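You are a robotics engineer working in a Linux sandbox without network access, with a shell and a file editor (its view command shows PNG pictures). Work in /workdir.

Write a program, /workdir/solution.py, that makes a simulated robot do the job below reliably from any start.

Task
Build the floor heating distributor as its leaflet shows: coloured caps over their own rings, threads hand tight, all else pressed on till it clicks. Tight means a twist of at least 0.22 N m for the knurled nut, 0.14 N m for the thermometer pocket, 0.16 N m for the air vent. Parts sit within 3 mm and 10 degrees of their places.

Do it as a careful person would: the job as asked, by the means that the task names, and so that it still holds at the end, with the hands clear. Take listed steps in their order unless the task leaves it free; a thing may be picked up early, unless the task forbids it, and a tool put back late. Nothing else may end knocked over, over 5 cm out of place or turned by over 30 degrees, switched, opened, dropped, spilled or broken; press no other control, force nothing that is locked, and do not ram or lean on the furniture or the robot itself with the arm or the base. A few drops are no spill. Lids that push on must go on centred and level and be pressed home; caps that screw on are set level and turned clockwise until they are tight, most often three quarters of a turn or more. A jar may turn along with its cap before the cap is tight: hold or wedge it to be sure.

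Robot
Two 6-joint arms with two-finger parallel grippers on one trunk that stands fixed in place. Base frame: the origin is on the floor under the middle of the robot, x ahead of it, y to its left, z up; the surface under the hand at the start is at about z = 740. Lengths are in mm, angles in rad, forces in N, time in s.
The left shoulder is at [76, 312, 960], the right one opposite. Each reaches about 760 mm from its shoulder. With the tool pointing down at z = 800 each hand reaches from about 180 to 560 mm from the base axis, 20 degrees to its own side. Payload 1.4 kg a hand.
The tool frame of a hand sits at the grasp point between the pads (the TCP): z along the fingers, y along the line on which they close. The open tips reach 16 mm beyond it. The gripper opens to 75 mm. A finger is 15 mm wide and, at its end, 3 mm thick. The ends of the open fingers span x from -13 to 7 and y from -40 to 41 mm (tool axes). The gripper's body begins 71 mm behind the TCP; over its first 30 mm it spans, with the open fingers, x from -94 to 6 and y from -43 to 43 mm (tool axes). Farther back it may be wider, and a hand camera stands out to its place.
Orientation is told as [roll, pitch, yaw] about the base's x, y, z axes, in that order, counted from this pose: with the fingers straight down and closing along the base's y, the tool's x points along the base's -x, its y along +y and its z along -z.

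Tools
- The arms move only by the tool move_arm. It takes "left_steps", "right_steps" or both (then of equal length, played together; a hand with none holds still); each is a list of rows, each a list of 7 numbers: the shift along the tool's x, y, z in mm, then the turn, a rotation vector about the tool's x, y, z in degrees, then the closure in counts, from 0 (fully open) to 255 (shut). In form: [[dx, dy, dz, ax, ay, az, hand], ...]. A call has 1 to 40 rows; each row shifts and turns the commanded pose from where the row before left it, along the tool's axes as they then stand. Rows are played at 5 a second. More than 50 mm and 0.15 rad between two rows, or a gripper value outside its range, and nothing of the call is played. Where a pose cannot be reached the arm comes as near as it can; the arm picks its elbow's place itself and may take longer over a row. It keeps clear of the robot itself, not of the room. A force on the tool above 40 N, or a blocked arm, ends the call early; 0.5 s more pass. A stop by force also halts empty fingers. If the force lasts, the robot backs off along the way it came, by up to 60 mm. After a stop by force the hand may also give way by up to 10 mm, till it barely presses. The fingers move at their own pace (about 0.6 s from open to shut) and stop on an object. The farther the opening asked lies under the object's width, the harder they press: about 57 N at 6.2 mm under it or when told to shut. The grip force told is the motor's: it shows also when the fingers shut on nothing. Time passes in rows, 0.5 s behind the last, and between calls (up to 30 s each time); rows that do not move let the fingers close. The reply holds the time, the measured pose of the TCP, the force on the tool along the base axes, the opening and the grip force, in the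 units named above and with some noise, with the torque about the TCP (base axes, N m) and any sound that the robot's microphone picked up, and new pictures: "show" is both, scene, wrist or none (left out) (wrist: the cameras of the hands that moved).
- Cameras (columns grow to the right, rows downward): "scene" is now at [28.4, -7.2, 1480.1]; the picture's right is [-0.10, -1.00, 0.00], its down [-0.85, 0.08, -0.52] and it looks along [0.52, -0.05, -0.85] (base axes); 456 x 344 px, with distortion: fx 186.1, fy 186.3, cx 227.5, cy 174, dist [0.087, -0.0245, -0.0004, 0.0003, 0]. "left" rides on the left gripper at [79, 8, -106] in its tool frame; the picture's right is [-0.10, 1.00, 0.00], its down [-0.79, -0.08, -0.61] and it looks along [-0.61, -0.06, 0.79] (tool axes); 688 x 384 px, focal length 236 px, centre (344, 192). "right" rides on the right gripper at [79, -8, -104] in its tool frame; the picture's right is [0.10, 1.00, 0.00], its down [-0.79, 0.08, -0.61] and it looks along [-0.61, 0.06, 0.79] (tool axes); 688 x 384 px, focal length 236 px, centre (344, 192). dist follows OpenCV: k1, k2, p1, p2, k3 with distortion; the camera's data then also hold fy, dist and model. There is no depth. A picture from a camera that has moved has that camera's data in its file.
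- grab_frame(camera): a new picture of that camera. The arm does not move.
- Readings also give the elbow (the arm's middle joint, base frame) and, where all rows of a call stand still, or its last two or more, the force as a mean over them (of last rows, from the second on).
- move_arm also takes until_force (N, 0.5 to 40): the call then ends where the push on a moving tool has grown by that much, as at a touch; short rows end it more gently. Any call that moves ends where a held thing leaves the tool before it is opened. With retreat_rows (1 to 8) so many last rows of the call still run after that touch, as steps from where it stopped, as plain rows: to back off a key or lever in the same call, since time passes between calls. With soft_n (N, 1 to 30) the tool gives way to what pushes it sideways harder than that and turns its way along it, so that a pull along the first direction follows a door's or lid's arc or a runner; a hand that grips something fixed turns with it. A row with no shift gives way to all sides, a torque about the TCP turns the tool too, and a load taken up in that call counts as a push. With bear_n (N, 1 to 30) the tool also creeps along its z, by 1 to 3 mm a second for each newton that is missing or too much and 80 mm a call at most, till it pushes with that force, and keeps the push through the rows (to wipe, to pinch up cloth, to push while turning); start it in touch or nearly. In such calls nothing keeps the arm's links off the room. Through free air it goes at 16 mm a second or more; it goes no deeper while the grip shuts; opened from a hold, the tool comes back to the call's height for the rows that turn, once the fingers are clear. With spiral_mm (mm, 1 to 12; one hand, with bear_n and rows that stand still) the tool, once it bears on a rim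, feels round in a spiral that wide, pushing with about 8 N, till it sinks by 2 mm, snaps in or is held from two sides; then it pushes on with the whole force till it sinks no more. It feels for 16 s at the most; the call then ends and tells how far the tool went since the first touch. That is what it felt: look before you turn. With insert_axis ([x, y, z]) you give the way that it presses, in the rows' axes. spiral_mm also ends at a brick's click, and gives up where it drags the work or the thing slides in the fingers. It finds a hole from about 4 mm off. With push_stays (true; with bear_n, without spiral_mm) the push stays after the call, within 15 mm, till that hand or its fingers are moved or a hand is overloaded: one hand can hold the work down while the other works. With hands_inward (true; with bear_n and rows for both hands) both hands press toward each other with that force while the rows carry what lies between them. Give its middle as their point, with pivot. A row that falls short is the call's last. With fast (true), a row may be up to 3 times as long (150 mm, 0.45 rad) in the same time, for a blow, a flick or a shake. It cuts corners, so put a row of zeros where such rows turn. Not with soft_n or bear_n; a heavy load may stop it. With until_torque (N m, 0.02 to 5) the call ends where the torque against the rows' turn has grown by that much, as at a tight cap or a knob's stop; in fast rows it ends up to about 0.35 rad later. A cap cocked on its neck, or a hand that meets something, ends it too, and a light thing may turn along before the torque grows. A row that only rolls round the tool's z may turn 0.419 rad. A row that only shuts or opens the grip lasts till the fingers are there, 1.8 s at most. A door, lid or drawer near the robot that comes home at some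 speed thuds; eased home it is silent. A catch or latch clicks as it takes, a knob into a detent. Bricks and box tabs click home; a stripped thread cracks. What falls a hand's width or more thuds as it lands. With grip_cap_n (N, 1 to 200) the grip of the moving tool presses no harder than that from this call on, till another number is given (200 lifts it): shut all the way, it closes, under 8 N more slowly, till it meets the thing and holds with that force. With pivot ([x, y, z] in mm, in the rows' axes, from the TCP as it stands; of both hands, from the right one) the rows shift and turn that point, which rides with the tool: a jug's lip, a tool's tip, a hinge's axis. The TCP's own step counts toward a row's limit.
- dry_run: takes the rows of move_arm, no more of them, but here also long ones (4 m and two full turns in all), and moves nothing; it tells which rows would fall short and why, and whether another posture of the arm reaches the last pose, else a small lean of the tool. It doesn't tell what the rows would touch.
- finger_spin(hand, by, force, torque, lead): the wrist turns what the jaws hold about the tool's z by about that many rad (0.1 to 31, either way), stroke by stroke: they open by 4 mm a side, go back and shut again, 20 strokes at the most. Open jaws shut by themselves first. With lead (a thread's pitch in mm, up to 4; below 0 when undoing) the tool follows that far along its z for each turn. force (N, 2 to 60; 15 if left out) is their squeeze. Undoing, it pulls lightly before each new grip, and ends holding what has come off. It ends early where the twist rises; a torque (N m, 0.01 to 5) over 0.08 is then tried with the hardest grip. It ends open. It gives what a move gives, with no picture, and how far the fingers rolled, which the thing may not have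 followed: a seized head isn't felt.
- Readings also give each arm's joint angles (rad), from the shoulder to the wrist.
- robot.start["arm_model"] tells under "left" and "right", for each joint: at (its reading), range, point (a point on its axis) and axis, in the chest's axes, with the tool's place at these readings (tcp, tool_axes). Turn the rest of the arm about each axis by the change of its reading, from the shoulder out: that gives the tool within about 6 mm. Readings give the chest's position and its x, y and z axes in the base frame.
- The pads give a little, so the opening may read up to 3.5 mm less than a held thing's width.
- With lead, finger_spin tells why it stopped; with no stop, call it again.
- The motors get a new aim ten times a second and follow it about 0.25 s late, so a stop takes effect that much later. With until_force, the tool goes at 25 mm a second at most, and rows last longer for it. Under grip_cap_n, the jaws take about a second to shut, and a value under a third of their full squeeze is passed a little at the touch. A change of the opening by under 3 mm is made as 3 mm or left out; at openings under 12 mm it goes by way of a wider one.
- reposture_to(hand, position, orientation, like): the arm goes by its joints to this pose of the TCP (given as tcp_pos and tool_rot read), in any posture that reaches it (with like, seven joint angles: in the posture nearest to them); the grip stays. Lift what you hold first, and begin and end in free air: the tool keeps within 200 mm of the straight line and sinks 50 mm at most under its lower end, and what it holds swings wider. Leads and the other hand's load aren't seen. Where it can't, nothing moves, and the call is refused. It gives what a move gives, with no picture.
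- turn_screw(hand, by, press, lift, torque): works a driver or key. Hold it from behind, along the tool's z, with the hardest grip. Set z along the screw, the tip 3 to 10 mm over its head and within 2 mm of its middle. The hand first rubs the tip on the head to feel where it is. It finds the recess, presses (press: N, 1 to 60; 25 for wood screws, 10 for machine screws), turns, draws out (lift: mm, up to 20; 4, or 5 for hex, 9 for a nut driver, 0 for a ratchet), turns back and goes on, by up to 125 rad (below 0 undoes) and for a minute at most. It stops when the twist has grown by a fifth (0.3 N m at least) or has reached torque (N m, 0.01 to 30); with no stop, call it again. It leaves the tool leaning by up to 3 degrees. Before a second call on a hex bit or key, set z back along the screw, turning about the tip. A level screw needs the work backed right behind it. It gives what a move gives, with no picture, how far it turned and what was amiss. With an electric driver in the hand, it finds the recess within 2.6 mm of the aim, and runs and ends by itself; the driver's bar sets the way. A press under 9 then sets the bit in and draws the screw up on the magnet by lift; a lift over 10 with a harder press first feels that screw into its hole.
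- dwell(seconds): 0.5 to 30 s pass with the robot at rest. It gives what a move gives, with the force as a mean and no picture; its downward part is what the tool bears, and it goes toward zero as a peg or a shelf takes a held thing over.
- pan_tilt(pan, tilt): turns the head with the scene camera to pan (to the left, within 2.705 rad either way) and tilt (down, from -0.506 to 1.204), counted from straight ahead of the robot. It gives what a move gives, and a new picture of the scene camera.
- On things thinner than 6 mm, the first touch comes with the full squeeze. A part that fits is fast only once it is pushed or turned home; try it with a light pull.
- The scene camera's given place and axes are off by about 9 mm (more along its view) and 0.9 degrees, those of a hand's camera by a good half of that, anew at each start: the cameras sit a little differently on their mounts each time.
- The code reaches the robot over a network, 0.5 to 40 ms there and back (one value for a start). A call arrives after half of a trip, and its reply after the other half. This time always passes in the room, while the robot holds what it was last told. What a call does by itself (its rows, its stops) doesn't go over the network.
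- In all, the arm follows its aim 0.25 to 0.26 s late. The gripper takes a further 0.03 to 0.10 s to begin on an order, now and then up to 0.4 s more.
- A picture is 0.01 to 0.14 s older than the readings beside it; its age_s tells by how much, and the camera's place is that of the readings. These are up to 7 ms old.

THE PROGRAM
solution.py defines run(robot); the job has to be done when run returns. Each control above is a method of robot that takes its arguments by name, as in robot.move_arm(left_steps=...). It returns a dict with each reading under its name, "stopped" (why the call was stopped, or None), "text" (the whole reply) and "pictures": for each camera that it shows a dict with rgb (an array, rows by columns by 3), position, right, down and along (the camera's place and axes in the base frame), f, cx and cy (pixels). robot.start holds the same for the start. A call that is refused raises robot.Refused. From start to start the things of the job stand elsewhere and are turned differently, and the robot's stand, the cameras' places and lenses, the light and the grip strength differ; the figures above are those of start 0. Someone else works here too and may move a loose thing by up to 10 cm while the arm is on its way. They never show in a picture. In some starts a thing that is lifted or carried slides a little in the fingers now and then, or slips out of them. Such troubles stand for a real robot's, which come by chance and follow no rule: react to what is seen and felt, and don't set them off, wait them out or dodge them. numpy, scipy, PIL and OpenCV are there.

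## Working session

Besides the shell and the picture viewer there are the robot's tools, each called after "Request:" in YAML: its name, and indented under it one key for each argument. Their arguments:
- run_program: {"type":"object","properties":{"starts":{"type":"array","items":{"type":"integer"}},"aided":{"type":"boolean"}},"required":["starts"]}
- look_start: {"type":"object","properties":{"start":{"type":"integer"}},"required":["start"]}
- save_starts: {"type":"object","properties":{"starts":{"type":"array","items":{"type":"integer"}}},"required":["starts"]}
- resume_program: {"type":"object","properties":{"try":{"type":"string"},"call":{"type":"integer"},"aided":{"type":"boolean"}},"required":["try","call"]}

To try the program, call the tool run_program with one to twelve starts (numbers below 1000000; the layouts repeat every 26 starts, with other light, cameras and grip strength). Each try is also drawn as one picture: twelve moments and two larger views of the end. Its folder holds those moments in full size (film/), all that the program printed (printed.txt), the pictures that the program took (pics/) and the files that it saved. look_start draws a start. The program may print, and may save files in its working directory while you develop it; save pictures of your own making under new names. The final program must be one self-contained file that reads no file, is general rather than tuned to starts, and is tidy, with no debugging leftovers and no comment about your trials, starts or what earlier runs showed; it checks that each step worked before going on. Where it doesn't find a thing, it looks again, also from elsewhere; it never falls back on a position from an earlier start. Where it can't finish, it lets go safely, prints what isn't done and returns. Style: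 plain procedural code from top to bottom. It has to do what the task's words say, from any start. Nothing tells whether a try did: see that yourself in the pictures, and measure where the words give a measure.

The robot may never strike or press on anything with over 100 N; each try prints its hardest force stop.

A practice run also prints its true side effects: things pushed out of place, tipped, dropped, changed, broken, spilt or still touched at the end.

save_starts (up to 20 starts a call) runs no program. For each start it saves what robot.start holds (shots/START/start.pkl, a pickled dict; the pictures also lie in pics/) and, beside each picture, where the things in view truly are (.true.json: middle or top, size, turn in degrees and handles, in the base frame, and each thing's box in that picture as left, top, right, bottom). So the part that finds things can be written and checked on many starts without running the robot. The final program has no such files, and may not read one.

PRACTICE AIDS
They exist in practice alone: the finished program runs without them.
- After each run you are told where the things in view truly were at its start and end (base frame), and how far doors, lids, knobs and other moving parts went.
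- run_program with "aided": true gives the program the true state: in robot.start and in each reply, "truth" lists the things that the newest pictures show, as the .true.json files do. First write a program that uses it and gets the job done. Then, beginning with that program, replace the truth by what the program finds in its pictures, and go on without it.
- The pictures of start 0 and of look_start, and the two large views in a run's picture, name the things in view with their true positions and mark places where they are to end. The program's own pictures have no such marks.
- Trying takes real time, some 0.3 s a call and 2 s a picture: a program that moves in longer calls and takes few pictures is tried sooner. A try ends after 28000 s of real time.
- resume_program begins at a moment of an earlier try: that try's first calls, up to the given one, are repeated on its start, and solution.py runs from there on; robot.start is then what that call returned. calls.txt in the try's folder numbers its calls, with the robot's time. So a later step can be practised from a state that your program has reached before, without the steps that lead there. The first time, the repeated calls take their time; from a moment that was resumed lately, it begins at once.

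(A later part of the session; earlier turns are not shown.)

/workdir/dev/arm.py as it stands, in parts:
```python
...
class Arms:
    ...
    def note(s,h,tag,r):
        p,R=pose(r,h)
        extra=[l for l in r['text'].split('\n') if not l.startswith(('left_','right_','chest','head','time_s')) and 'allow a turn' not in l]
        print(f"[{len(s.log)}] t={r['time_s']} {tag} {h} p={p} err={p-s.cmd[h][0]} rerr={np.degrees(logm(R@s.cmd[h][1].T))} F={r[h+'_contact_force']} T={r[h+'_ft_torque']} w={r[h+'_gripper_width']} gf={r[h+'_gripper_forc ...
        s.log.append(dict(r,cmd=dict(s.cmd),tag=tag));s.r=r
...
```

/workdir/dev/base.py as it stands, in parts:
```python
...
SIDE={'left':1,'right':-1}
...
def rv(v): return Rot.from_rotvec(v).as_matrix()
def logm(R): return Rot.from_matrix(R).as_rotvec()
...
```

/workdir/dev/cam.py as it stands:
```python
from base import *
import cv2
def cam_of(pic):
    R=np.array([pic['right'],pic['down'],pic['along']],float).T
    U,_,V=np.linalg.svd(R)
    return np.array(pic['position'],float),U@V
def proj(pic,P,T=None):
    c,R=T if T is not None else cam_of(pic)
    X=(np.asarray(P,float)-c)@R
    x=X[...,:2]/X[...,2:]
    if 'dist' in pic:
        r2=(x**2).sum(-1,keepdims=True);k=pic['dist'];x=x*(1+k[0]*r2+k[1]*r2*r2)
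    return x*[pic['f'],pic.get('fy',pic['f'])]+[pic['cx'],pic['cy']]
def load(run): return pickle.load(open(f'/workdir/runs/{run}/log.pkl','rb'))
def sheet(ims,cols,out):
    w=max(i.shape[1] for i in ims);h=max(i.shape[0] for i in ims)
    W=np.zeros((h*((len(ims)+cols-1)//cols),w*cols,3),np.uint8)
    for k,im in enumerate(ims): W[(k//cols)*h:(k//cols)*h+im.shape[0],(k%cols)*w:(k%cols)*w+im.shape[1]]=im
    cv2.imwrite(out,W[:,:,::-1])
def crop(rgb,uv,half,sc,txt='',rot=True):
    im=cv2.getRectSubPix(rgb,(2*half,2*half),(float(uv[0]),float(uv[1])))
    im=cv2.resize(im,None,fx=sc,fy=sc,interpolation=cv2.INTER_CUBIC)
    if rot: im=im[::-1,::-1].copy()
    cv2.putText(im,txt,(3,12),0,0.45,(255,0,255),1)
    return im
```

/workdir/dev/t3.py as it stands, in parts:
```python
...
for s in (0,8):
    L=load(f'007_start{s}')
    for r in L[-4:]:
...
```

View /workdir/v/a.png

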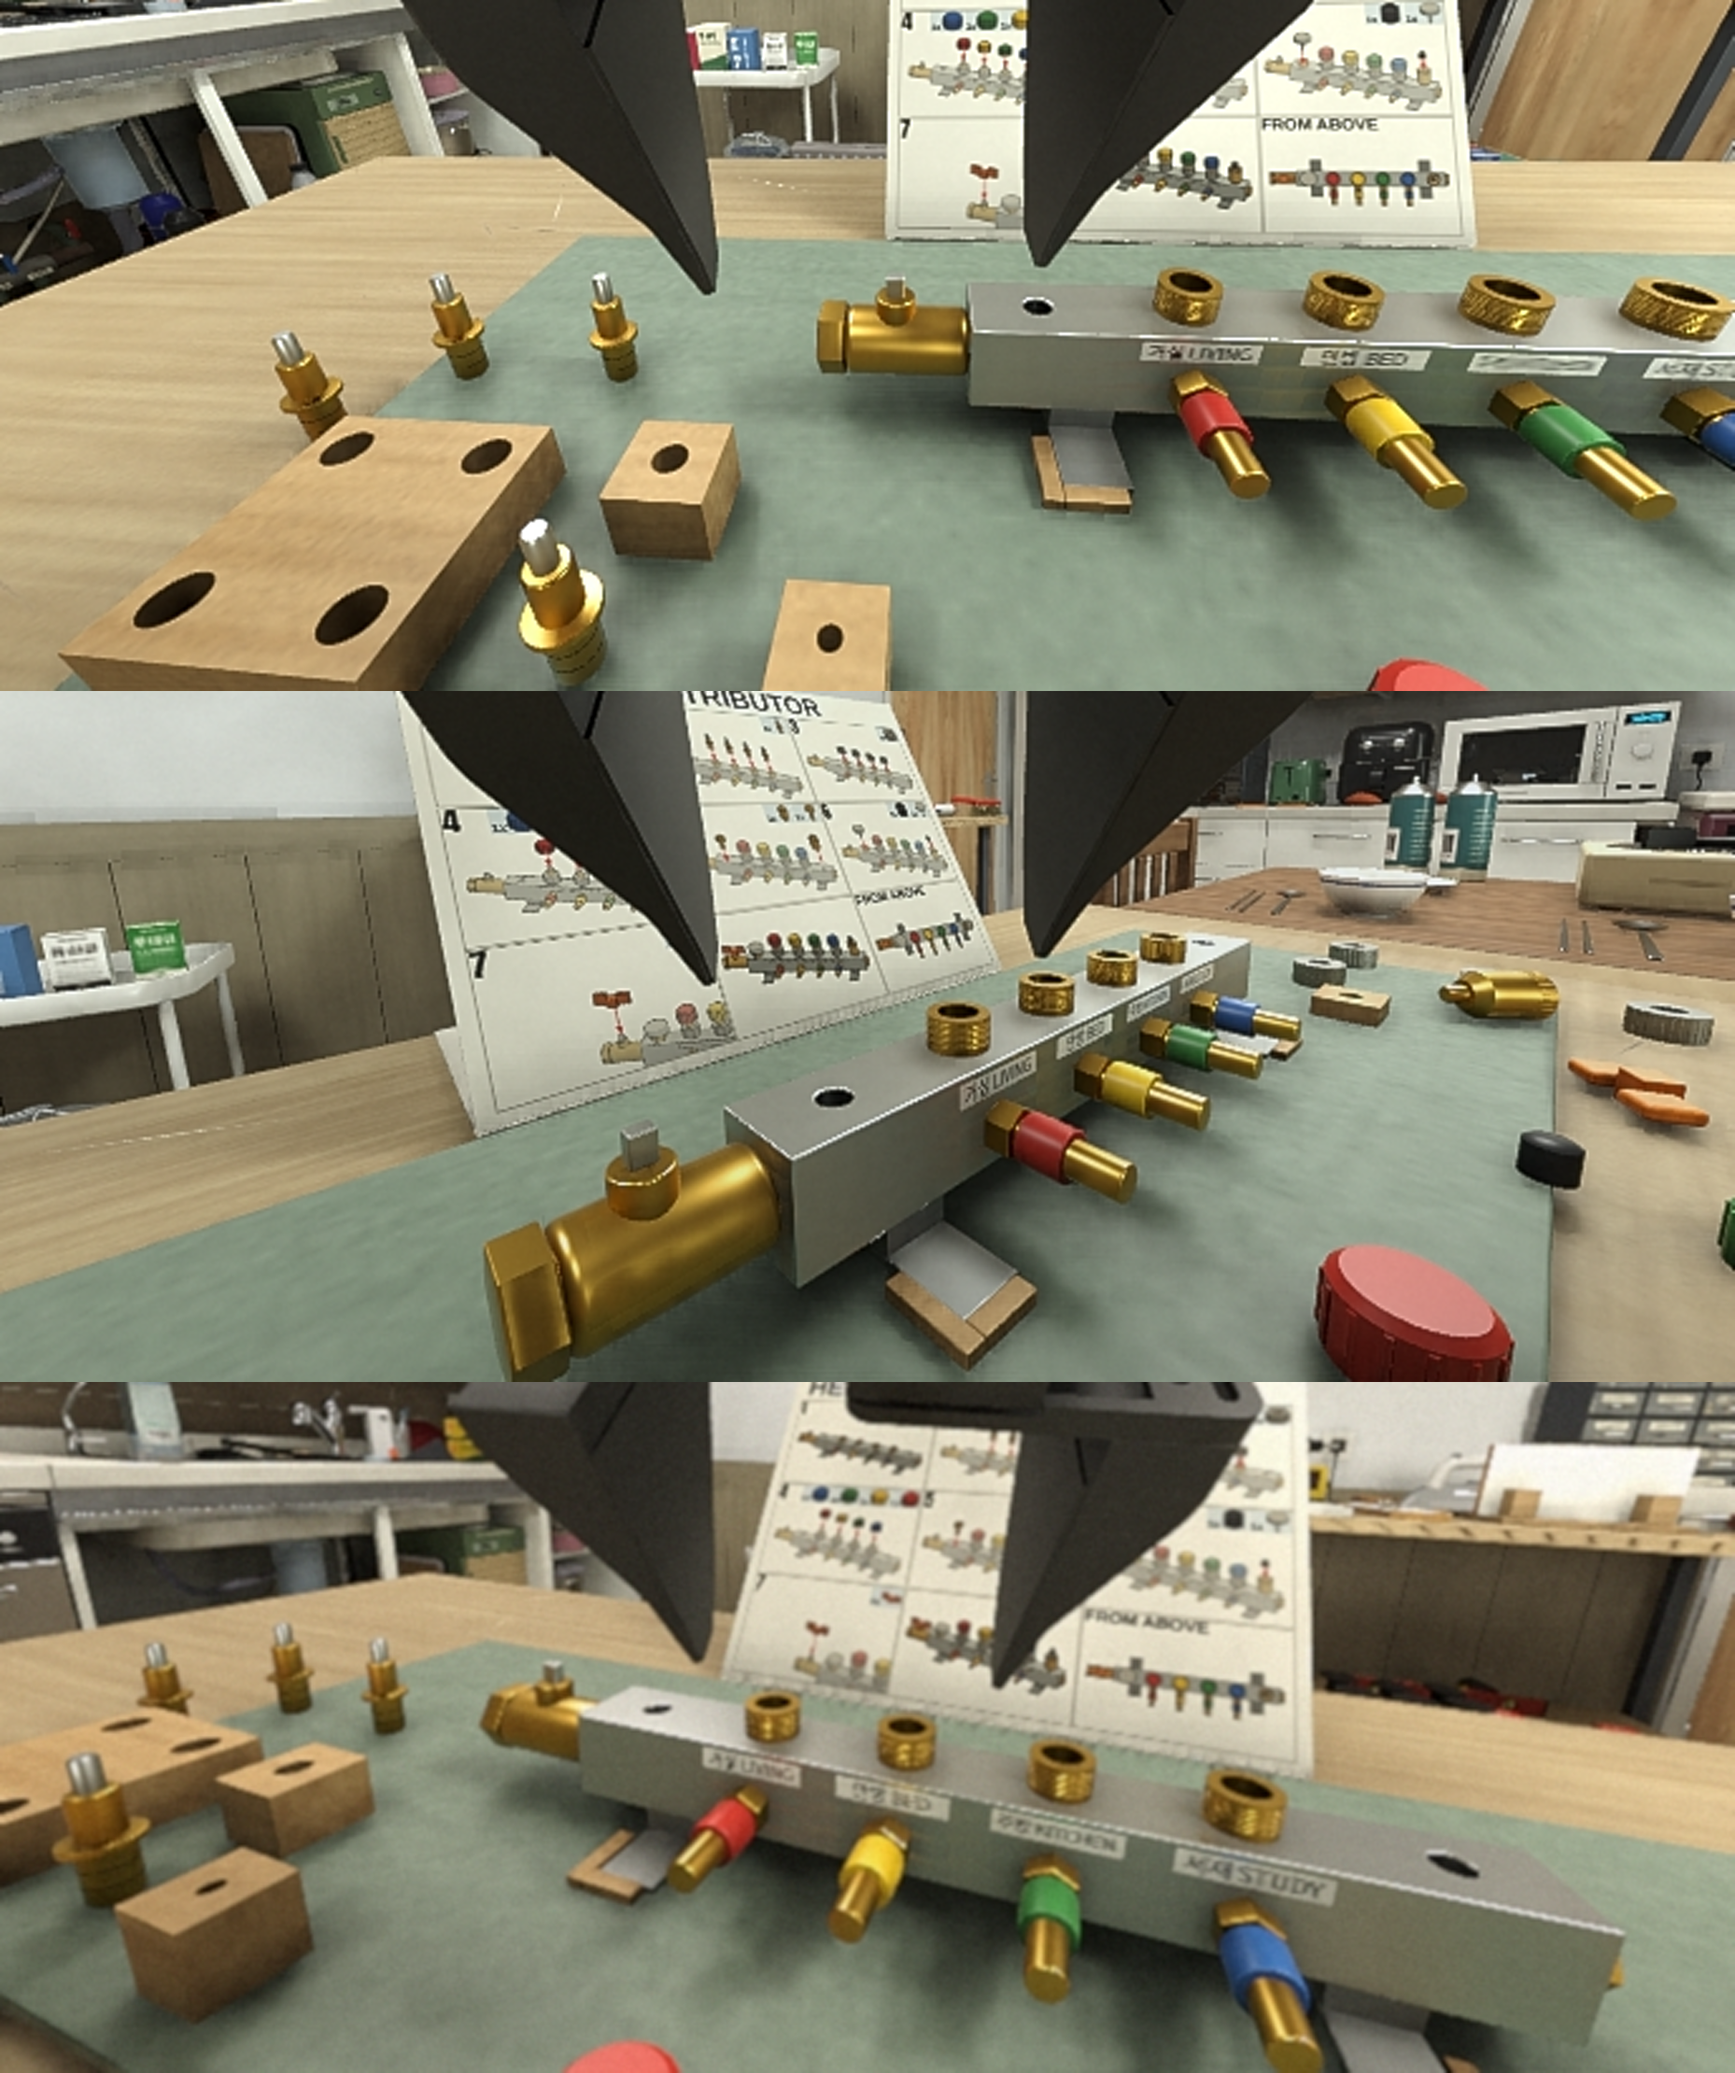

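```bash
cd /workdir/dev; cat > t5.py <<'EOF'
from cam import *
from scipy.optimize import least_squares
L=load('007_start0')
O={16:dict(s1=(1203,285),s2=(1360,289),s3=(1528,292),s4=(1703,295),hL=(1052,311),sp=(906,284),tfl=(981,335),tbl=(980,287),bfl=(982,409),o1=(1267,488),o2=(1465,500),o3=(1674,511),i1=(608,281),i2=(445,283),i3=(287,343),i4=(541,537),
 Abl=(352,422),Abr=(559,433),Afl=(61,662),Afr=(360,691),Ah1=(351,455),Ah2=(492,462),Ah3=(176,608),Ah4=(356,623),Bbl=(650,427),Bbr=(744,429),Bfl=(609,505),Bfr=(711,511),Bh=(678,464),Cbl=(796,587),Cbr=(902,593),Ch=(840,646),mbl=(586,240)),
18:dict(s1=(971,1027),s2=(1060,994),s3=(1127,969),s4=(1178,951),hL=(845,1112),hR=(1218,955),sp=(647,1143),tfl=(803,1174),tbl=(735,1123),bfl=(808,1302),tfr=(1267,954),o1=(1143,1198),o2=(1218,1129),o3=(1274,1079),o4=(1314,1043),red=(1432,1309),vc=(1572,1155),n1=(1690,1022),n2=(1337,976),n3=(1372,960),Dh=(1368,1006)),
33:dict(s1=(783,1724),s2=(919,1749),s3=(1076,1779),s4=(1262,1811),hL=(665,1731),hR=(1472,1888),sp=(560,1685),tfl=(587,1741),tbl=(636,1708),bfl=(591,1813),tfr=(1645,1958),bfr=(1607,2073),o1=(692,1901),o2=(856,1951),o3=(1060,2008),o4=(1312,2082),i1=(385,1661),i2=(288,1646),i3=(157,1667),i4=(85,1783),Bbl=(313,1765),Bbr=(371,1781),Bfr=(273,1825),Bfl=(217,1806),Bh=(299,1789),Cbl=(242,1872),Cbr=(303,1896),Cfr=(180,1960),Cfl=(118,1929),Ch=(213,1911),Abr=(262,1756),Abl=(150,1730),Ah1=(127,1746),Ah2=(197,1767),mbl=(489,1661))}
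K=dict(i1=(700,298,809),i2=(697,381,809),i3=(658,429,800),i4=(566,247,809),red=(556,4,772),vc=(532,-142,765),n1=(484,-433,758),n2=(658,-380,767),n3=(652,-468,767))
ks=list(O);sc=2.7*1758/1858
obs=[(j,n,np.array([687.5-X/sc,383.5-110-(Y-700*j)/sc])) for j,k in enumerate(ks) for n,(X,Y) in O[k].items()]
names=sorted({n for _,n,_ in obs if n not in K and sum(m==n for _,m,_ in obs)>1})
pics=[list(L[k]['pictures'].values())[0] for k in ks]
def cams(x): return [(cam_of(p)[0]+x[6*j:6*j+3],rv(x[6*j+3:6*j+6]/100)@cam_of(p)[1]) for j,p in enumerate(pics)]
def res(x):
    C=cams(x);P=dict(K);P.update({n:x[18+3*i:21+3*i] for i,n in enumerate(names)})
    return np.concatenate([proj(pics[j],P[n],C[j])-uv for j,n,uv in obs if n in P]+[x[:18]*0.01])
x0=np.concatenate([np.zeros(18)]+[[690,0,790]]*len(names))
s=least_squares(res,x0);print(np.sqrt((s.fun**2).mean()))
print(s.x[:18].reshape(3,6)*[1,1,1,.573,.573,.573])
for i,n in enumerate(names): print(n,s.x[18+3*i:21+3*i],end='; ')
C=cams(s.x)
for j,n,uv in obs:
    if n not in names and n not in K:
        d=C[j][1]@np.r_[(uv-[344,192])/235.9,1]
        print('\n',n,[(C[j][0]+d*(z-C[j][0][2])/d[2]).round(1) for z in (767,775,781)],end='')
EOF
python3 t5.py | sed 's/array//g'
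```

```text
0.3405920513127086
[[  2.3    2.55   0.03  -1.06   1.11   1.42]
 [  0.9    2.54  -0.11  -1.23   2.57   0.94]
 [-12.35  -4.49   9.3    1.57   0.46  -1.42]]
Abl [632.48 380.85 779.69]; Abr [634.17 290.85 778.91]; Ah1 [618.63 368.58 777.49]; Ah2 [618.53 308.95 777.69]; Bbl [634.84 252.26 782.49]; Bbr [636.46 214.73 781.53]; Bfl [599.82 251.39 780.62]; Bfr [600.26 215.46 779.89]; Bh [619.26 234.56 781.05]; Cbl [573.59 179.72 784.85]; Cbr [574.42 149.13 783.73]; Ch [559.01 164.64 784.46]; bfl [669.01 119.84 767.95]; hL [687.74  90.78 806.51]; hR [ 688.13 -214.95  806.52]; mbl [853.61 409.63 752.25]; o1 [619.72  29.07 782.38]; o2 [619.58 -31.63 782.02]; o3 [619.77 -92.84 782.15]; o4 [ 619.8  -154.32  782.29]; s1 [688.23  29.79 820.01]; s2 [688.72 -31.42 819.61]; s3 [688.33 -92.76 819.61]; s4 [ 688.74 -154.24  819.59]; sp [687.86 153.03 819.84]; tbl [704.21 120.82 807.39]; tfl [669.38 120.05 805.68]; tfr [ 669.05 -244.12  805.98]; 
 Afl [([547.3, 398.1, 767. ]), ([543.6, 387.1, 775. ]), ([540.8, 378.8, 781. ])]
 Afr [([547.1, 300.3, 767. ]), ([543.4, 293.4, 775. ]), ([540.7, 288.3, 781. ])]
 Ah3 [([564.4, 381.7, 767. ]), ([560. , 371.4, 775. ]), ([556.7, 363.6, 781. ])]
 Ah4 [([564.4, 318.3, 767. ]), ([560. , 310.6, 775. ]), ([556.6, 304.9, 781. ])]
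 Dh [([ 624.4, -304.2,  767. ]), ([ 619.5, -273.7,  775. ]), ([ 615.8, -250.9,  781. ])]
 bfr [([ 669.5, -245.2,  767. ]), ([ 659.3, -237.1,  775. ]), ([ 651.7, -231.1,  781. ])]
 Cfr [([554. , 176.4, 767. ]), ([549.6, 163.4, 775. ]), ([546.4, 153.7, 781. ])]
 Cfl [([554.6, 213. , 767. ]), ([550.2, 198.2, 775. ]), ([546.9, 187.1, 781. ])]
```

```bash
cd /workdir/dev; cat > geo.py <<'EOF'
import numpy as np, cv2
from scipy.spatial.transform import Rotation
def spin(v):
    return cv2.Rodrigues(np.asarray(v,float))[0]
def frame(R=np.eye(3), p=(0,0,0)):
    T=np.eye(4);T[:3,:3]=R;T[:3,3]=p;return T
def inverse(T):
    return frame(T[:3,:3].T,-T[:3,:3].T@T[:3,3])
def carry(T,P):
    return np.asarray(P,float)@T[:3,:3].T+T[:3,3]
def nudge(x):
    return frame(spin(x[3:6]),x[:3])
def unit(v):
    v=np.asarray(v,float);return v/(np.linalg.norm(v,axis=-1,keepdims=True)+1e-12)
def lathe(stuff,profile,T=np.eye(4),sides=24):
    a=(np.arange(sides)+.5)*2*np.pi/sides
    k=1.004 if sides>8 else 1/np.cos(np.pi/sides)
    ring=lambda r,h: carry(T,np.c_[k*r*np.cos(a),k*r*np.sin(a),np.full(sides,h)])
    return [(stuff,ring(*p),ring(*q)) for p,q in zip(profile,profile[1:]) if q[1]>p[1]]
def box(stuff,x0,x1,y0,y1,z0,z1,T=np.eye(4)):
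    ring=lambda z: carry(T,[[x0,y0,z],[x1,y0,z],[x1,y1,z],[x0,y1,z]])
    return [(stuff,ring(z0),ring(z1))]
def bore(r,h,T=np.eye(4),up=1):
    return lathe('bore',[(r,h-.05),(r,h+.05)],T)
def solid(pieces):
    planes,first,ends,faces,stuff,balls=[],[],[],[],[],[]
    for name,lo,hi in pieces:
        n=len(lo);nxt=np.roll(np.arange(n),-1);mid=(lo.mean(0)+hi.mean(0))/2
        side=unit(np.cross(lo[nxt]+hi[nxt]-lo-hi,hi+hi[nxt]-lo-lo[nxt]))
        top=unit(np.cross(hi-hi.mean(0),hi[nxt]-hi.mean(0)).sum(0))
        bottom=-unit(np.cross(lo-lo.mean(0),lo[nxt]-lo.mean(0)).sum(0))
        normals=np.vstack([side,top,bottom]);at=np.vstack([lo,hi[0],lo[0]])
        normals*=np.sign(((at-mid)*normals).sum(1))[:,None]
        side,top,bottom=normals[:n],np.tile(normals[n],(n,1)),np.tile(normals[n+1],(n,1))
        first.append(sum(map(len,planes)));planes.append(np.c_[normals,(normals*at).sum(1)])
        balls.append([*mid,np.linalg.norm(np.vstack([lo,hi])-mid,axis=1).max()])
        parts=[(hi,hi[nxt],top,side)]+([] if name=='bore' else [(lo,lo[nxt],bottom,side),(lo[nxt],hi[nxt],side,side[nxt])])
        for A,B,f,g in parts:
            ends.append(np.stack([A,B],1));faces.append(np.stack([f,g],1));stuff+=[name]*n
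    faces=np.vstack(faces)
    return dict(pieces=pieces,planes=planes,balls=np.array(balls),ends=np.vstack(ends),faces=faces,stuff=np.array(stuff),
                sharp=(faces[:,0]*faces[:,1]).sum(1)<.75)
def hidden(shape,P,eye,slack=.25):
    """which points the shape hides from the eye"""
    out=np.zeros(len(P),bool);V=eye-P
    VV=(V*V).sum(1)[:,None];C=shape['balls'][:,:3]
    t=np.clip((V@C.T-(V*P).sum(1)[:,None])/VV,0,1)
    d2=(P*P).sum(1)[:,None]-2*P@C.T+(C*C).sum(1)+2*t*((V*P).sum(1)[:,None]-V@C.T)+t*t*VV
    near=d2<shape['balls'][:,3]**2
    for k in np.flatnonzero(near.any(0)):
        i=np.flatnonzero(near[:,k]&~out);N=shape['planes'][k]
        gap=N[:,3]-slack-P[i]@N[:,:3].T;rate=V[i]@N[:,:3].T+1e-9
        t=gap/rate
        enter=np.where(rate<0,t,0).max(1);leave=np.where(rate>0,t,1).min(1)
        out[i[np.maximum(enter,0)<np.minimum(leave,1)]]=True
    return out
def project(pic,X):
    z=np.maximum(X[...,2:],1.);x=X[...,:2]/z
    if 'dist' in pic:
        r2=np.minimum((x**2).sum(-1,keepdims=True),4);x=x*(1+pic['dist'][0]*r2+pic['dist'][1]*r2*r2)
    return x*[pic['f'],pic.get('fy',pic['f'])]+[pic['cx']-.5,pic['cy']-.5]
def outline(shape,T,pic,step=2.5,others=()):
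    """visible edge samples; T: shape -> camera"""
    eye=inverse(T)[:3,3];E=shape['ends'];mid=E.mean(1)
    facing=(shape['faces']*(eye-mid)[:,None]).sum(2)>0
    rim=facing[:,0]!=facing[:,1]
    keep=rim|(facing.all(1)&shape['sharp'])
    keep&=(shape['stuff']!='bore')|facing[:,0]
    idx=np.flatnonzero(keep);X=carry(T,E[idx])
    length=np.linalg.norm(E[idx,1]-E[idx,0],axis=1)*pic['f']/np.maximum(X[:,:,2].mean(1),60)
    seen=np.linalg.norm(np.diff(project(pic,X),axis=1)[:,0],axis=1)
    run=np.r_[0,np.cumsum(np.where(X[:,:,2].min(1)>30,np.minimum(seen,3*length),length))]/step
    at=np.arange(.5,run[-1]);k=np.searchsorted(run,at)-1
    idx,part=idx[k],(at-run[k])/(run[k+1]-run[k])
    P=E[idx,0]+part[:,None]*(E[idx,1]-E[idx,0]);X=carry(T,P);uv=project(pic,X)
    h,w=pic['rgb'].shape[:2]
    ok=(X[:,2]>25)&(uv[:,0]>2)&(uv[:,0]<w-3)&(uv[:,1]>2)&(uv[:,1]<h-3)
    if 'mask' in pic: ok[ok]=~pic['mask'][uv[ok,1].round().astype(int),uv[ok,0].round().astype(int)]
    ok[ok]=~hidden(shape,P[ok],eye)
    for other,To in others:
        ok[ok]=~hidden(other,carry(inverse(To),X[ok]),inverse(To)[:3,3],-.5)
    idx,part,P,uv=idx[ok],part[ok],P[ok],uv[ok]
    along=project(pic,carry(T,P+.2*unit(E[idx,1]-E[idx,0])))-uv
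    normal=unit(along[:,::-1]*[1,-1])
    outward=project(pic,carry(T,P+.2*shape['faces'][idx].sum(1)))-uv
    normal*=np.where((normal*outward).sum(1)<0,-1,1)[:,None]
    return dict(P=P,uv=uv,normal=normal,stuff=shape['stuff'][idx],rim=rim[idx],idx=idx,part=part)
def slopes(pic):
    if 'slopes' not in pic:
        lab=cv2.cvtColor(pic['rgb'].astype(np.float32)/255,cv2.COLOR_RGB2Lab)
        lab=cv2.GaussianBlur(lab,(0,0),.7)*np.float32([1,1.5,1.5])
        pic['slopes']=[cv2.Scharr(lab,-1,1,0)/32,cv2.Scharr(lab,-1,0,1)/32]
    return pic['slopes']
def sample(img,uv):
    uv=uv.astype(np.float32)
    return cv2.remap(img,uv[...,0],uv[...,1],cv2.INTER_CUBIC,borderMode=cv2.BORDER_CONSTANT)
def crossings(pic,uv,normal,reach):
    """edges met along each normal: offsets and strengths"""
    s=np.arange(-reach,reach+.1,.5);at=uv[:,None]+s[None,:,None]*normal[:,None]
    gx,gy=(sample(g,at) for g in slopes(pic));nx,ny=normal[:,0,None,None],normal[:,1,None,None]
    g=np.linalg.norm(gx*nx+gy*ny,axis=2);across=np.linalg.norm(gy*nx-gx*ny,axis=2)[:,1:-1]
    a,b,c=g[:,:-2],g[:,1:-1],g[:,2:]
    peak=(b>a)&(b>=c)
    offset=s[1:-1]+np.where(peak,.25*(a-c)/np.minimum(a-2*b+c,-1e-6),0)
    return offset,np.where(peak,np.clip(b-1.5*across-.4,0,None)/(b+3),0)
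def draw(pic,items,sc=2):
    im=cv2.resize(pic['rgb'],None,fx=sc,fy=sc,interpolation=cv2.INTER_CUBIC)
    for uv,col in items:
        for u in uv: cv2.circle(im,tuple(((u+.5)*sc-.5).round().astype(int)),0 if sc<3 else 1,col,-1)
    return im
EOF
cat > models.py <<'EOF'
from geo import *
D0=dict(pitch=61.,bw=18.,bh=38.,bz=57.,bl=182.,br=182.,hl=152.,hr=152.,hr_r=5.5,hl_r=5.5,sr=12.5,si=8.2,sh=13.,oz=33.,o_hex=9.,o1=28.,o2=47.,o3=69.,o_r=6.,ring=8.3,
 vz=38.,vr=15.,v1=240.,v2=252.,vhex=16.,sy=215.,nr=8.,nz=61.,qr=4.,qz=70.,plug=13.,plug_l=6.,ring0=28.5,
 mx0=-155.,mx1=165.,my0=-420.,my1=470.,mt=9.,
 Ax=-100.,Ay=397.,Aw=45.,Az=28.,Ah=30.,Ar=8.5,Bx=-70.,By=296.,Bw=18.,Bz=32.,Br=6.,Cx=-129.,Cy=226.,Cw=15.,Cz=35.,Cr=3.5,Dx=-65.,Dy=-245.,Dw=18.,Dz=17.,Dr=6.,
 i_r0=8.,i_h0=24.,i_rf=11.5,i_hf=27.,i_r1=7.,i_h1=46.,i_r2=4.,
 n_r=16.5,n_i=7.5,c_r=17.3,c_h=20.,c_t=14.5,p_r=5.5,p_h=28.,p_f=12.,p_i=3.,d_s=2.8,d_h=31.,d_r=21.,
 a_r0=5.,a_h0=9.,a_r1=8.,a_h1=16.,a_r=15.5,a_h2=53.,a_r2=13.,a_h3=55.,a_r3=3.8,v_r=8.5,v_h=13.,v_t=6.,v_i=4.)
def manifold(D):
    g=type('D',(),D);p=[]
    p+=box('steel',-g.bw,g.bw,-g.br,g.bl,g.bz-g.bh,g.bz)
    for k,name in enumerate(('red','yellow','green','blue')):
        y=(1.5-k)*g.pitch;T=frame(p=(0,y,g.bz))
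        p+=lathe('brass',[(g.sr,0),(g.sr,g.sh)],T)+bore(g.si,g.sh,T)
        T=frame(spin([0,-np.pi/2,0]),(0,y,g.oz))
        p+=lathe('brass',[(g.o_hex,g.bw),(g.o_hex,g.o1)],T,6)+lathe(name,[(g.ring,g.ring0),(g.ring,g.o2)],T)+lathe('brass',[(g.o_r,g.o2),(g.o_r,g.o3)],T)
    p+=bore(g.hl_r,g.bz,frame(p=(0,g.hl,0)))+bore(g.hr_r,g.bz,frame(p=(0,-g.hr,0)))
    T=frame(spin([-np.pi/2,0,0]),(0,0,g.vz))
    p+=lathe('brass',[(g.vr,g.bl),(g.vr,g.v1)],T)+lathe('brass',[(g.vhex,g.v1),(g.vhex,g.v2)],T,6)
    p+=lathe('brass',[(g.plug,-g.br-g.plug_l),(g.plug,-g.br)],T,6)
    T=frame(p=(0,g.sy,0))
    p+=lathe('brass',[(g.nr,g.vz),(g.nr,g.nz)],T)+box('steel',-g.qr,g.qr,-g.qr,g.qr,g.nz,g.qz,T)
    return p
def board(D):
    g=type('D',(),D);p=box('mat',g.mx0,g.mx1,g.my0,g.my1,-g.mt,0)
    for n in 'ABCD':
        x,y,w,z,r=(D[n+k] for k in 'xywzr')
        p+=box('wood',x-w,x+w,y-w,y+w,0,z)
        for dx,dy in ([(a*g.Ah,b*g.Ah) for a in (1,-1) for b in (1,-1)] if n=='A' else [(0,0)]):
            p+=bore(r,z,frame(p=(x+dx,y+dy,0)))
    return p
def part(D,name):
    g=type('D',(),D)
    if name=='insert': return lathe('brass',[(g.i_r0,0),(g.i_r0,g.i_h0),(g.i_rf,g.i_h0),(g.i_rf,g.i_hf),(g.i_r1,g.i_hf),(g.i_r1,g.i_h1)])+lathe('steel',[(g.i_r2,g.i_h1),(g.i_r2,60)]),60
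    if name=='nut': return lathe('steel',[(g.n_r,0),(g.n_r,18)])+bore(g.n_i,18),18
    if name in ('red','green','blue','yellow'): return lathe(name,[(g.c_r,0),(g.c_r,g.c_h),(g.c_t,23)]),23
    if name=='pocket': return lathe('brass',[(g.p_r,0),(g.p_r,g.p_h)])+lathe('brass',[(g.p_f,g.p_h),(g.p_f,42)],sides=6)+bore(g.p_i,42),42
    if name=='dial': return lathe('steel',[(g.d_s,0),(g.d_s,g.d_h),(g.d_r,g.d_h),(g.d_r,44)]),44
    if name=='vent': return lathe('brass',[(g.a_r0,0),(g.a_r0,g.a_h0),(g.a_r1,g.a_h0),(g.a_r,g.a_h1),(g.a_r,g.a_h2),(g.a_r2,g.a_h3),(g.a_r3,g.a_h3),(g.a_r3,66)]),66
    if name=='tip': return lathe('black',[(g.v_r,0),(g.v_r,g.v_h),(g.v_t,16)]),16
def kind(n):
    for k,v in (('insert','insert'),('nut','nut'),('pocket','pocket'),('dial','dial'),('air vent','vent'),('vent cap','tip'),('red','red'),('green','green'),('blue','blue'),('yellow','yellow'),('handle','handle'),('board','board')):
        if k in n: return v
EOF
cat > t6.py <<'EOF'
from cam import *
from models import *
import glob
def hand_masks(L):
    M={}
    for h in SIDE:
        ims=[r['pictures'][h]['rgb'] for r in L if h in r['pictures'] and r[h+'_gripper_width']>74]
        a=np.percentile(np.array(ims)[:,:,:,:].astype(np.float32).std(3)+0,80,axis=0)
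        s=np.array(ims).mean(3); m=((np.percentile(s,70,axis=0)<80)&(a<6)).astype(np.uint8)
        m[:150]=0
        m=cv2.morphologyEx(m,cv2.MORPH_OPEN,np.ones((3,3)));m=cv2.morphologyEx(m,cv2.MORPH_CLOSE,np.ones((15,15)))
        m[300:,170:520]=1
        M[h]=cv2.dilate(m,np.ones((7,7)))>0
    return M
def truth_all(s):
    import json
    seen={}
    for c in ['scene','left','right']:
        for t in json.load(open(f'/workdir/shots/{s}/pics/000_{c}.true.json'))['things']: seen[(t['name'],tuple(t['centre']))]=t
    return list(seen.values())
def scene(D,s,M):
    p=[(n,carry(M,a),carry(M,b)) for n,a,b in manifold(D)+board(D)]
    for t in truth_all(s):
        k=kind(t['name'])
        if t['tilt'] in (0,180) and k not in ('handle','board'):
            q,H=part(D,k);T=frame(spin([np.pi*(t['tilt']==180),0,0]),t['centre'])@frame(p=(0,0,-H/2));T[2,3]=t['foot_top_z'][t['tilt']==180]
            p+=[(n,carry(T,a),carry(T,b)) for n,a,b in q]
    return solid(p)
def coarse(pic,o,R=25):
    gx,gy=slopes(pic);maps=[]
    for k in range(8):
        nx,ny=np.cos(k*np.pi/8),np.sin(k*np.pi/8)
        g=np.linalg.norm(gx*nx+gy*ny,axis=2);t=np.linalg.norm(gy*nx-gx*ny,axis=2)
        m=np.clip(g-1.5*t-.4,0,None)/(g+3);m=cv2.GaussianBlur(m,(0,0),1.2);m=m-cv2.blur(m,(15,15))
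        if 'mask' in pic: m[pic['mask']]=0
        maps.append(np.pad(m,R+40))
    return np.array(maps)
def fit_cam(pic,shape,C,search=True):
    """C: camera->world"""
    if search:
        o=outline(shape,inverse(C),pic,5);R=24;maps=coarse(pic,o,R);best=[]
        for a in np.radians(np.arange(-5,5.1,1.)):
          for dz in (-8,0,8):
            C2=C@nudge([0,0,dz,0,0,a]);uv=project(pic,carry(inverse(C2),o['P'])).round().astype(int)+40
            b=(np.arctan2(o['normal'][:,1],o['normal'][:,0])/(np.pi/8)).round().astype(int)%8
            S=np.zeros((2*R+1,2*R+1),np.float32)
            for k,(u,v) in zip(b,uv):
                if 0<=u<768 and 0<=v<464: S+=maps[k,v:v+2*R+1,u:u+2*R+1]
            j,i=np.unravel_index(S.argmax(),S.shape);best.append((S.max(),C2@nudge([0,0,0,(j-R)/280,-(i-R)/280,0])))
        best.sort(key=lambda a:-a[0])
        res=[fit_cam(pic,shape,c,False) for _,c in best[:3]]
        return max(res,key=lambda r:r[1])
    for sig in (5,3,2,1.2,.8,.8):
        o=outline(shape,inverse(C),pic,3)
        if len(o['P'])<30: return C,0,o
        off,st=crossings(pic,o['uv'],o['normal'],3*sig+1)
        J=np.array([((project(pic,carry(inverse(C@nudge(e)),o['P']))-o['uv'])*o['normal']).sum(1) for e in np.diag([.1]*3+[.001]*3)]).T
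        x=np.zeros(6)
        for it in range(6):
            d=off-(J@x)[:,None];w=st*np.exp(-.5*(d/sig)**2);W=w.sum(1);r=(w*d).sum(1)/(W+1e-9);W=W/(W+.1)
            x+=np.linalg.solve(J.T@(J*W[:,None])+np.eye(6)*1e-3,J.T@(W*r))
        C=C@nudge(x*([.1]*3+[.001]*3))
    return C,w.max(1).mean(),o
if __name__=='__main__':
    OFF={0:(688,-62),8:(688,-62),3:(688,-162),21:(638,38)}
    out=[]
    for s in map(int,sys.argv[1].split(',')):
        L=load(f'007_start{s}');M=hand_masks(L);sh=scene(D0,s,frame(p=(*OFF[s],749)));ims=[]
        for k,r in enumerate(L):
            for h,pic in r['pictures'].items():
                pic['mask']=M[h];c,R=cam_of(pic);C0=frame(R,c)
                C,sc,o=fit_cam(pic,sh,C0)
                print(s,k,h,'%.2f'%sc,len(o['P']),C[:3,3]-c,np.degrees(logm(C[:3,:3]@R.T)))
                im=draw(pic,[(o['uv'],(255,0,255))],1)[::-1,::-1].copy();cv2.putText(im,f'{k} {sc:.2f}',(3,15),0,.6,(255,255,0),2);ims.append(im[100:])
                out.append((s,k,h,C,sc));pic.pop('slopes')
        sheet(ims[::3],3,'/workdir/v/a.png')
    pickle.dump(out,open('cams.pkl','wb'))
EOF
time python3 t6.py 0
```

```text
0 2 left 0.30 1907 [ 1.13 -1.01 -1.29] [-1.06  2.24  1.93]
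0 3 left 0.30 1918 [ 3.07 -2.41  0.76] [-1.89  2.27  1.43]
0 4 left 0.31 1710 [ 5.6   3.82 -0.08] [-2.    1.24  1.7 ]
0 5 left 0.31 1266 [ 5.66  2.33 -3.94] [-1.11  1.93  1.67]
0 6 left 0.29 2489 [2.16 1.02 0.08] [-1.56  1.97  0.83]
0 7 left 0.32 1928 [5.78 3.43 2.12] [-1.84  1.07  1.43]
0 8 left 0.36 1169 [ 3.46  1.82 -1.31] [0.08 2.25 2.  ]
0 9 left 0.31 2097 [1.61 2.12 0.14] [-0.63  2.14  0.82]
0 10 left 0.31 2449 [6.51 6.   0.41] [-1.19  1.38  1.34]
0 11 left 0.32 1031 [ 2.12  0.9  -0.74] [-0.94  1.71  1.73]
0 12 left 0.33 1818 [ 0.74  1.07 -0.01] [-1.75  1.41  0.72]
0 13 left 0.33 1561 [2.65 1.34 6.16] [-1.86  1.17  1.69]
0 15 left 0.32 2558 [ 5.76  1.71 -0.29] [-1.    2.06  1.62]
0 16 left 0.33 2055 [4.62 3.59 0.  ] [-1.45  1.76  1.36]
0 17 left 0.33 1561 [9.34 5.47 1.26] [-1.23  3.14  0.33]
0 18 left 0.28 1813 [4.49 0.97 0.22] [-1.05  3.4   1.03]
0 19 left 0.36 2206 [6.35 4.01 0.32] [-0.69  2.41  1.43]
0 21 right 0.31 1219 [ 1.25  2.72 19.28] [ 1.51  0.35 -2.35]
0 22 right 0.24 1014 [-9.52  3.61 10.36] [ 2.66  0.05 -1.74]
0 23 right 0.24 2024 [-7.73 -2.05  9.29] [ 2.22  0.16 -1.72]
0 24 right 0.34 930 [ 0.05  5.84 22.34] [ 1.02  0.16 -2.37]
0 25 right 0.29 1221 [-9.82  1.95 12.21] [ 2.95 -0.32 -1.17]
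0 26 right 0.27 1672 [-10.11  -5.81  10.24] [ 2.46 -0.03 -1.79]
0 27 right 0.28 2136 [-0.74 -0.08 19.29] [ 0.9   0.86 -2.34]
0 28 right 0.24 1957 [-8.51 -4.81 11.84] [ 1.6   1.28 -1.6 ]
0 29 right 0.23 1846 [ -8.98 -13.97  13.61] [ 0.76  0.97 -2.12]
0 31 right 0.25 2365 [-3.75 -4.02 14.36] [ 1.11  0.67 -1.95]
0 32 right 0.25 1585 [-7.4   1.71 16.66] [ 1.34  0.79 -2.28]
0 33 right 0.25 2151 [-11.21  -4.23   9.99] [ 1.4   0.99 -1.45]
0 34 right 0.27 2268 [-4.91 -7.78  9.01] [ 1.59  2.22 -1.53]
0 35 right 0.28 2037 [-4.63 -2.42 10.67] [ 0.83  1.26 -1.88]
0 39 right 0.28 1524 [  2.42 -10.06   8.21] [ 0.77  1.5  -1.7 ]
0 40 right 0.32 1398 [  4.8  -18.65  11.84] [ 0.33  2.27 -1.48]
0 42 right 0.29 1534 [  2.67 -10.4    8.99] [ 0.79  1.53 -1.54]
real	0m19.746s
user	0m24.768s
sys	0m0.480s
```

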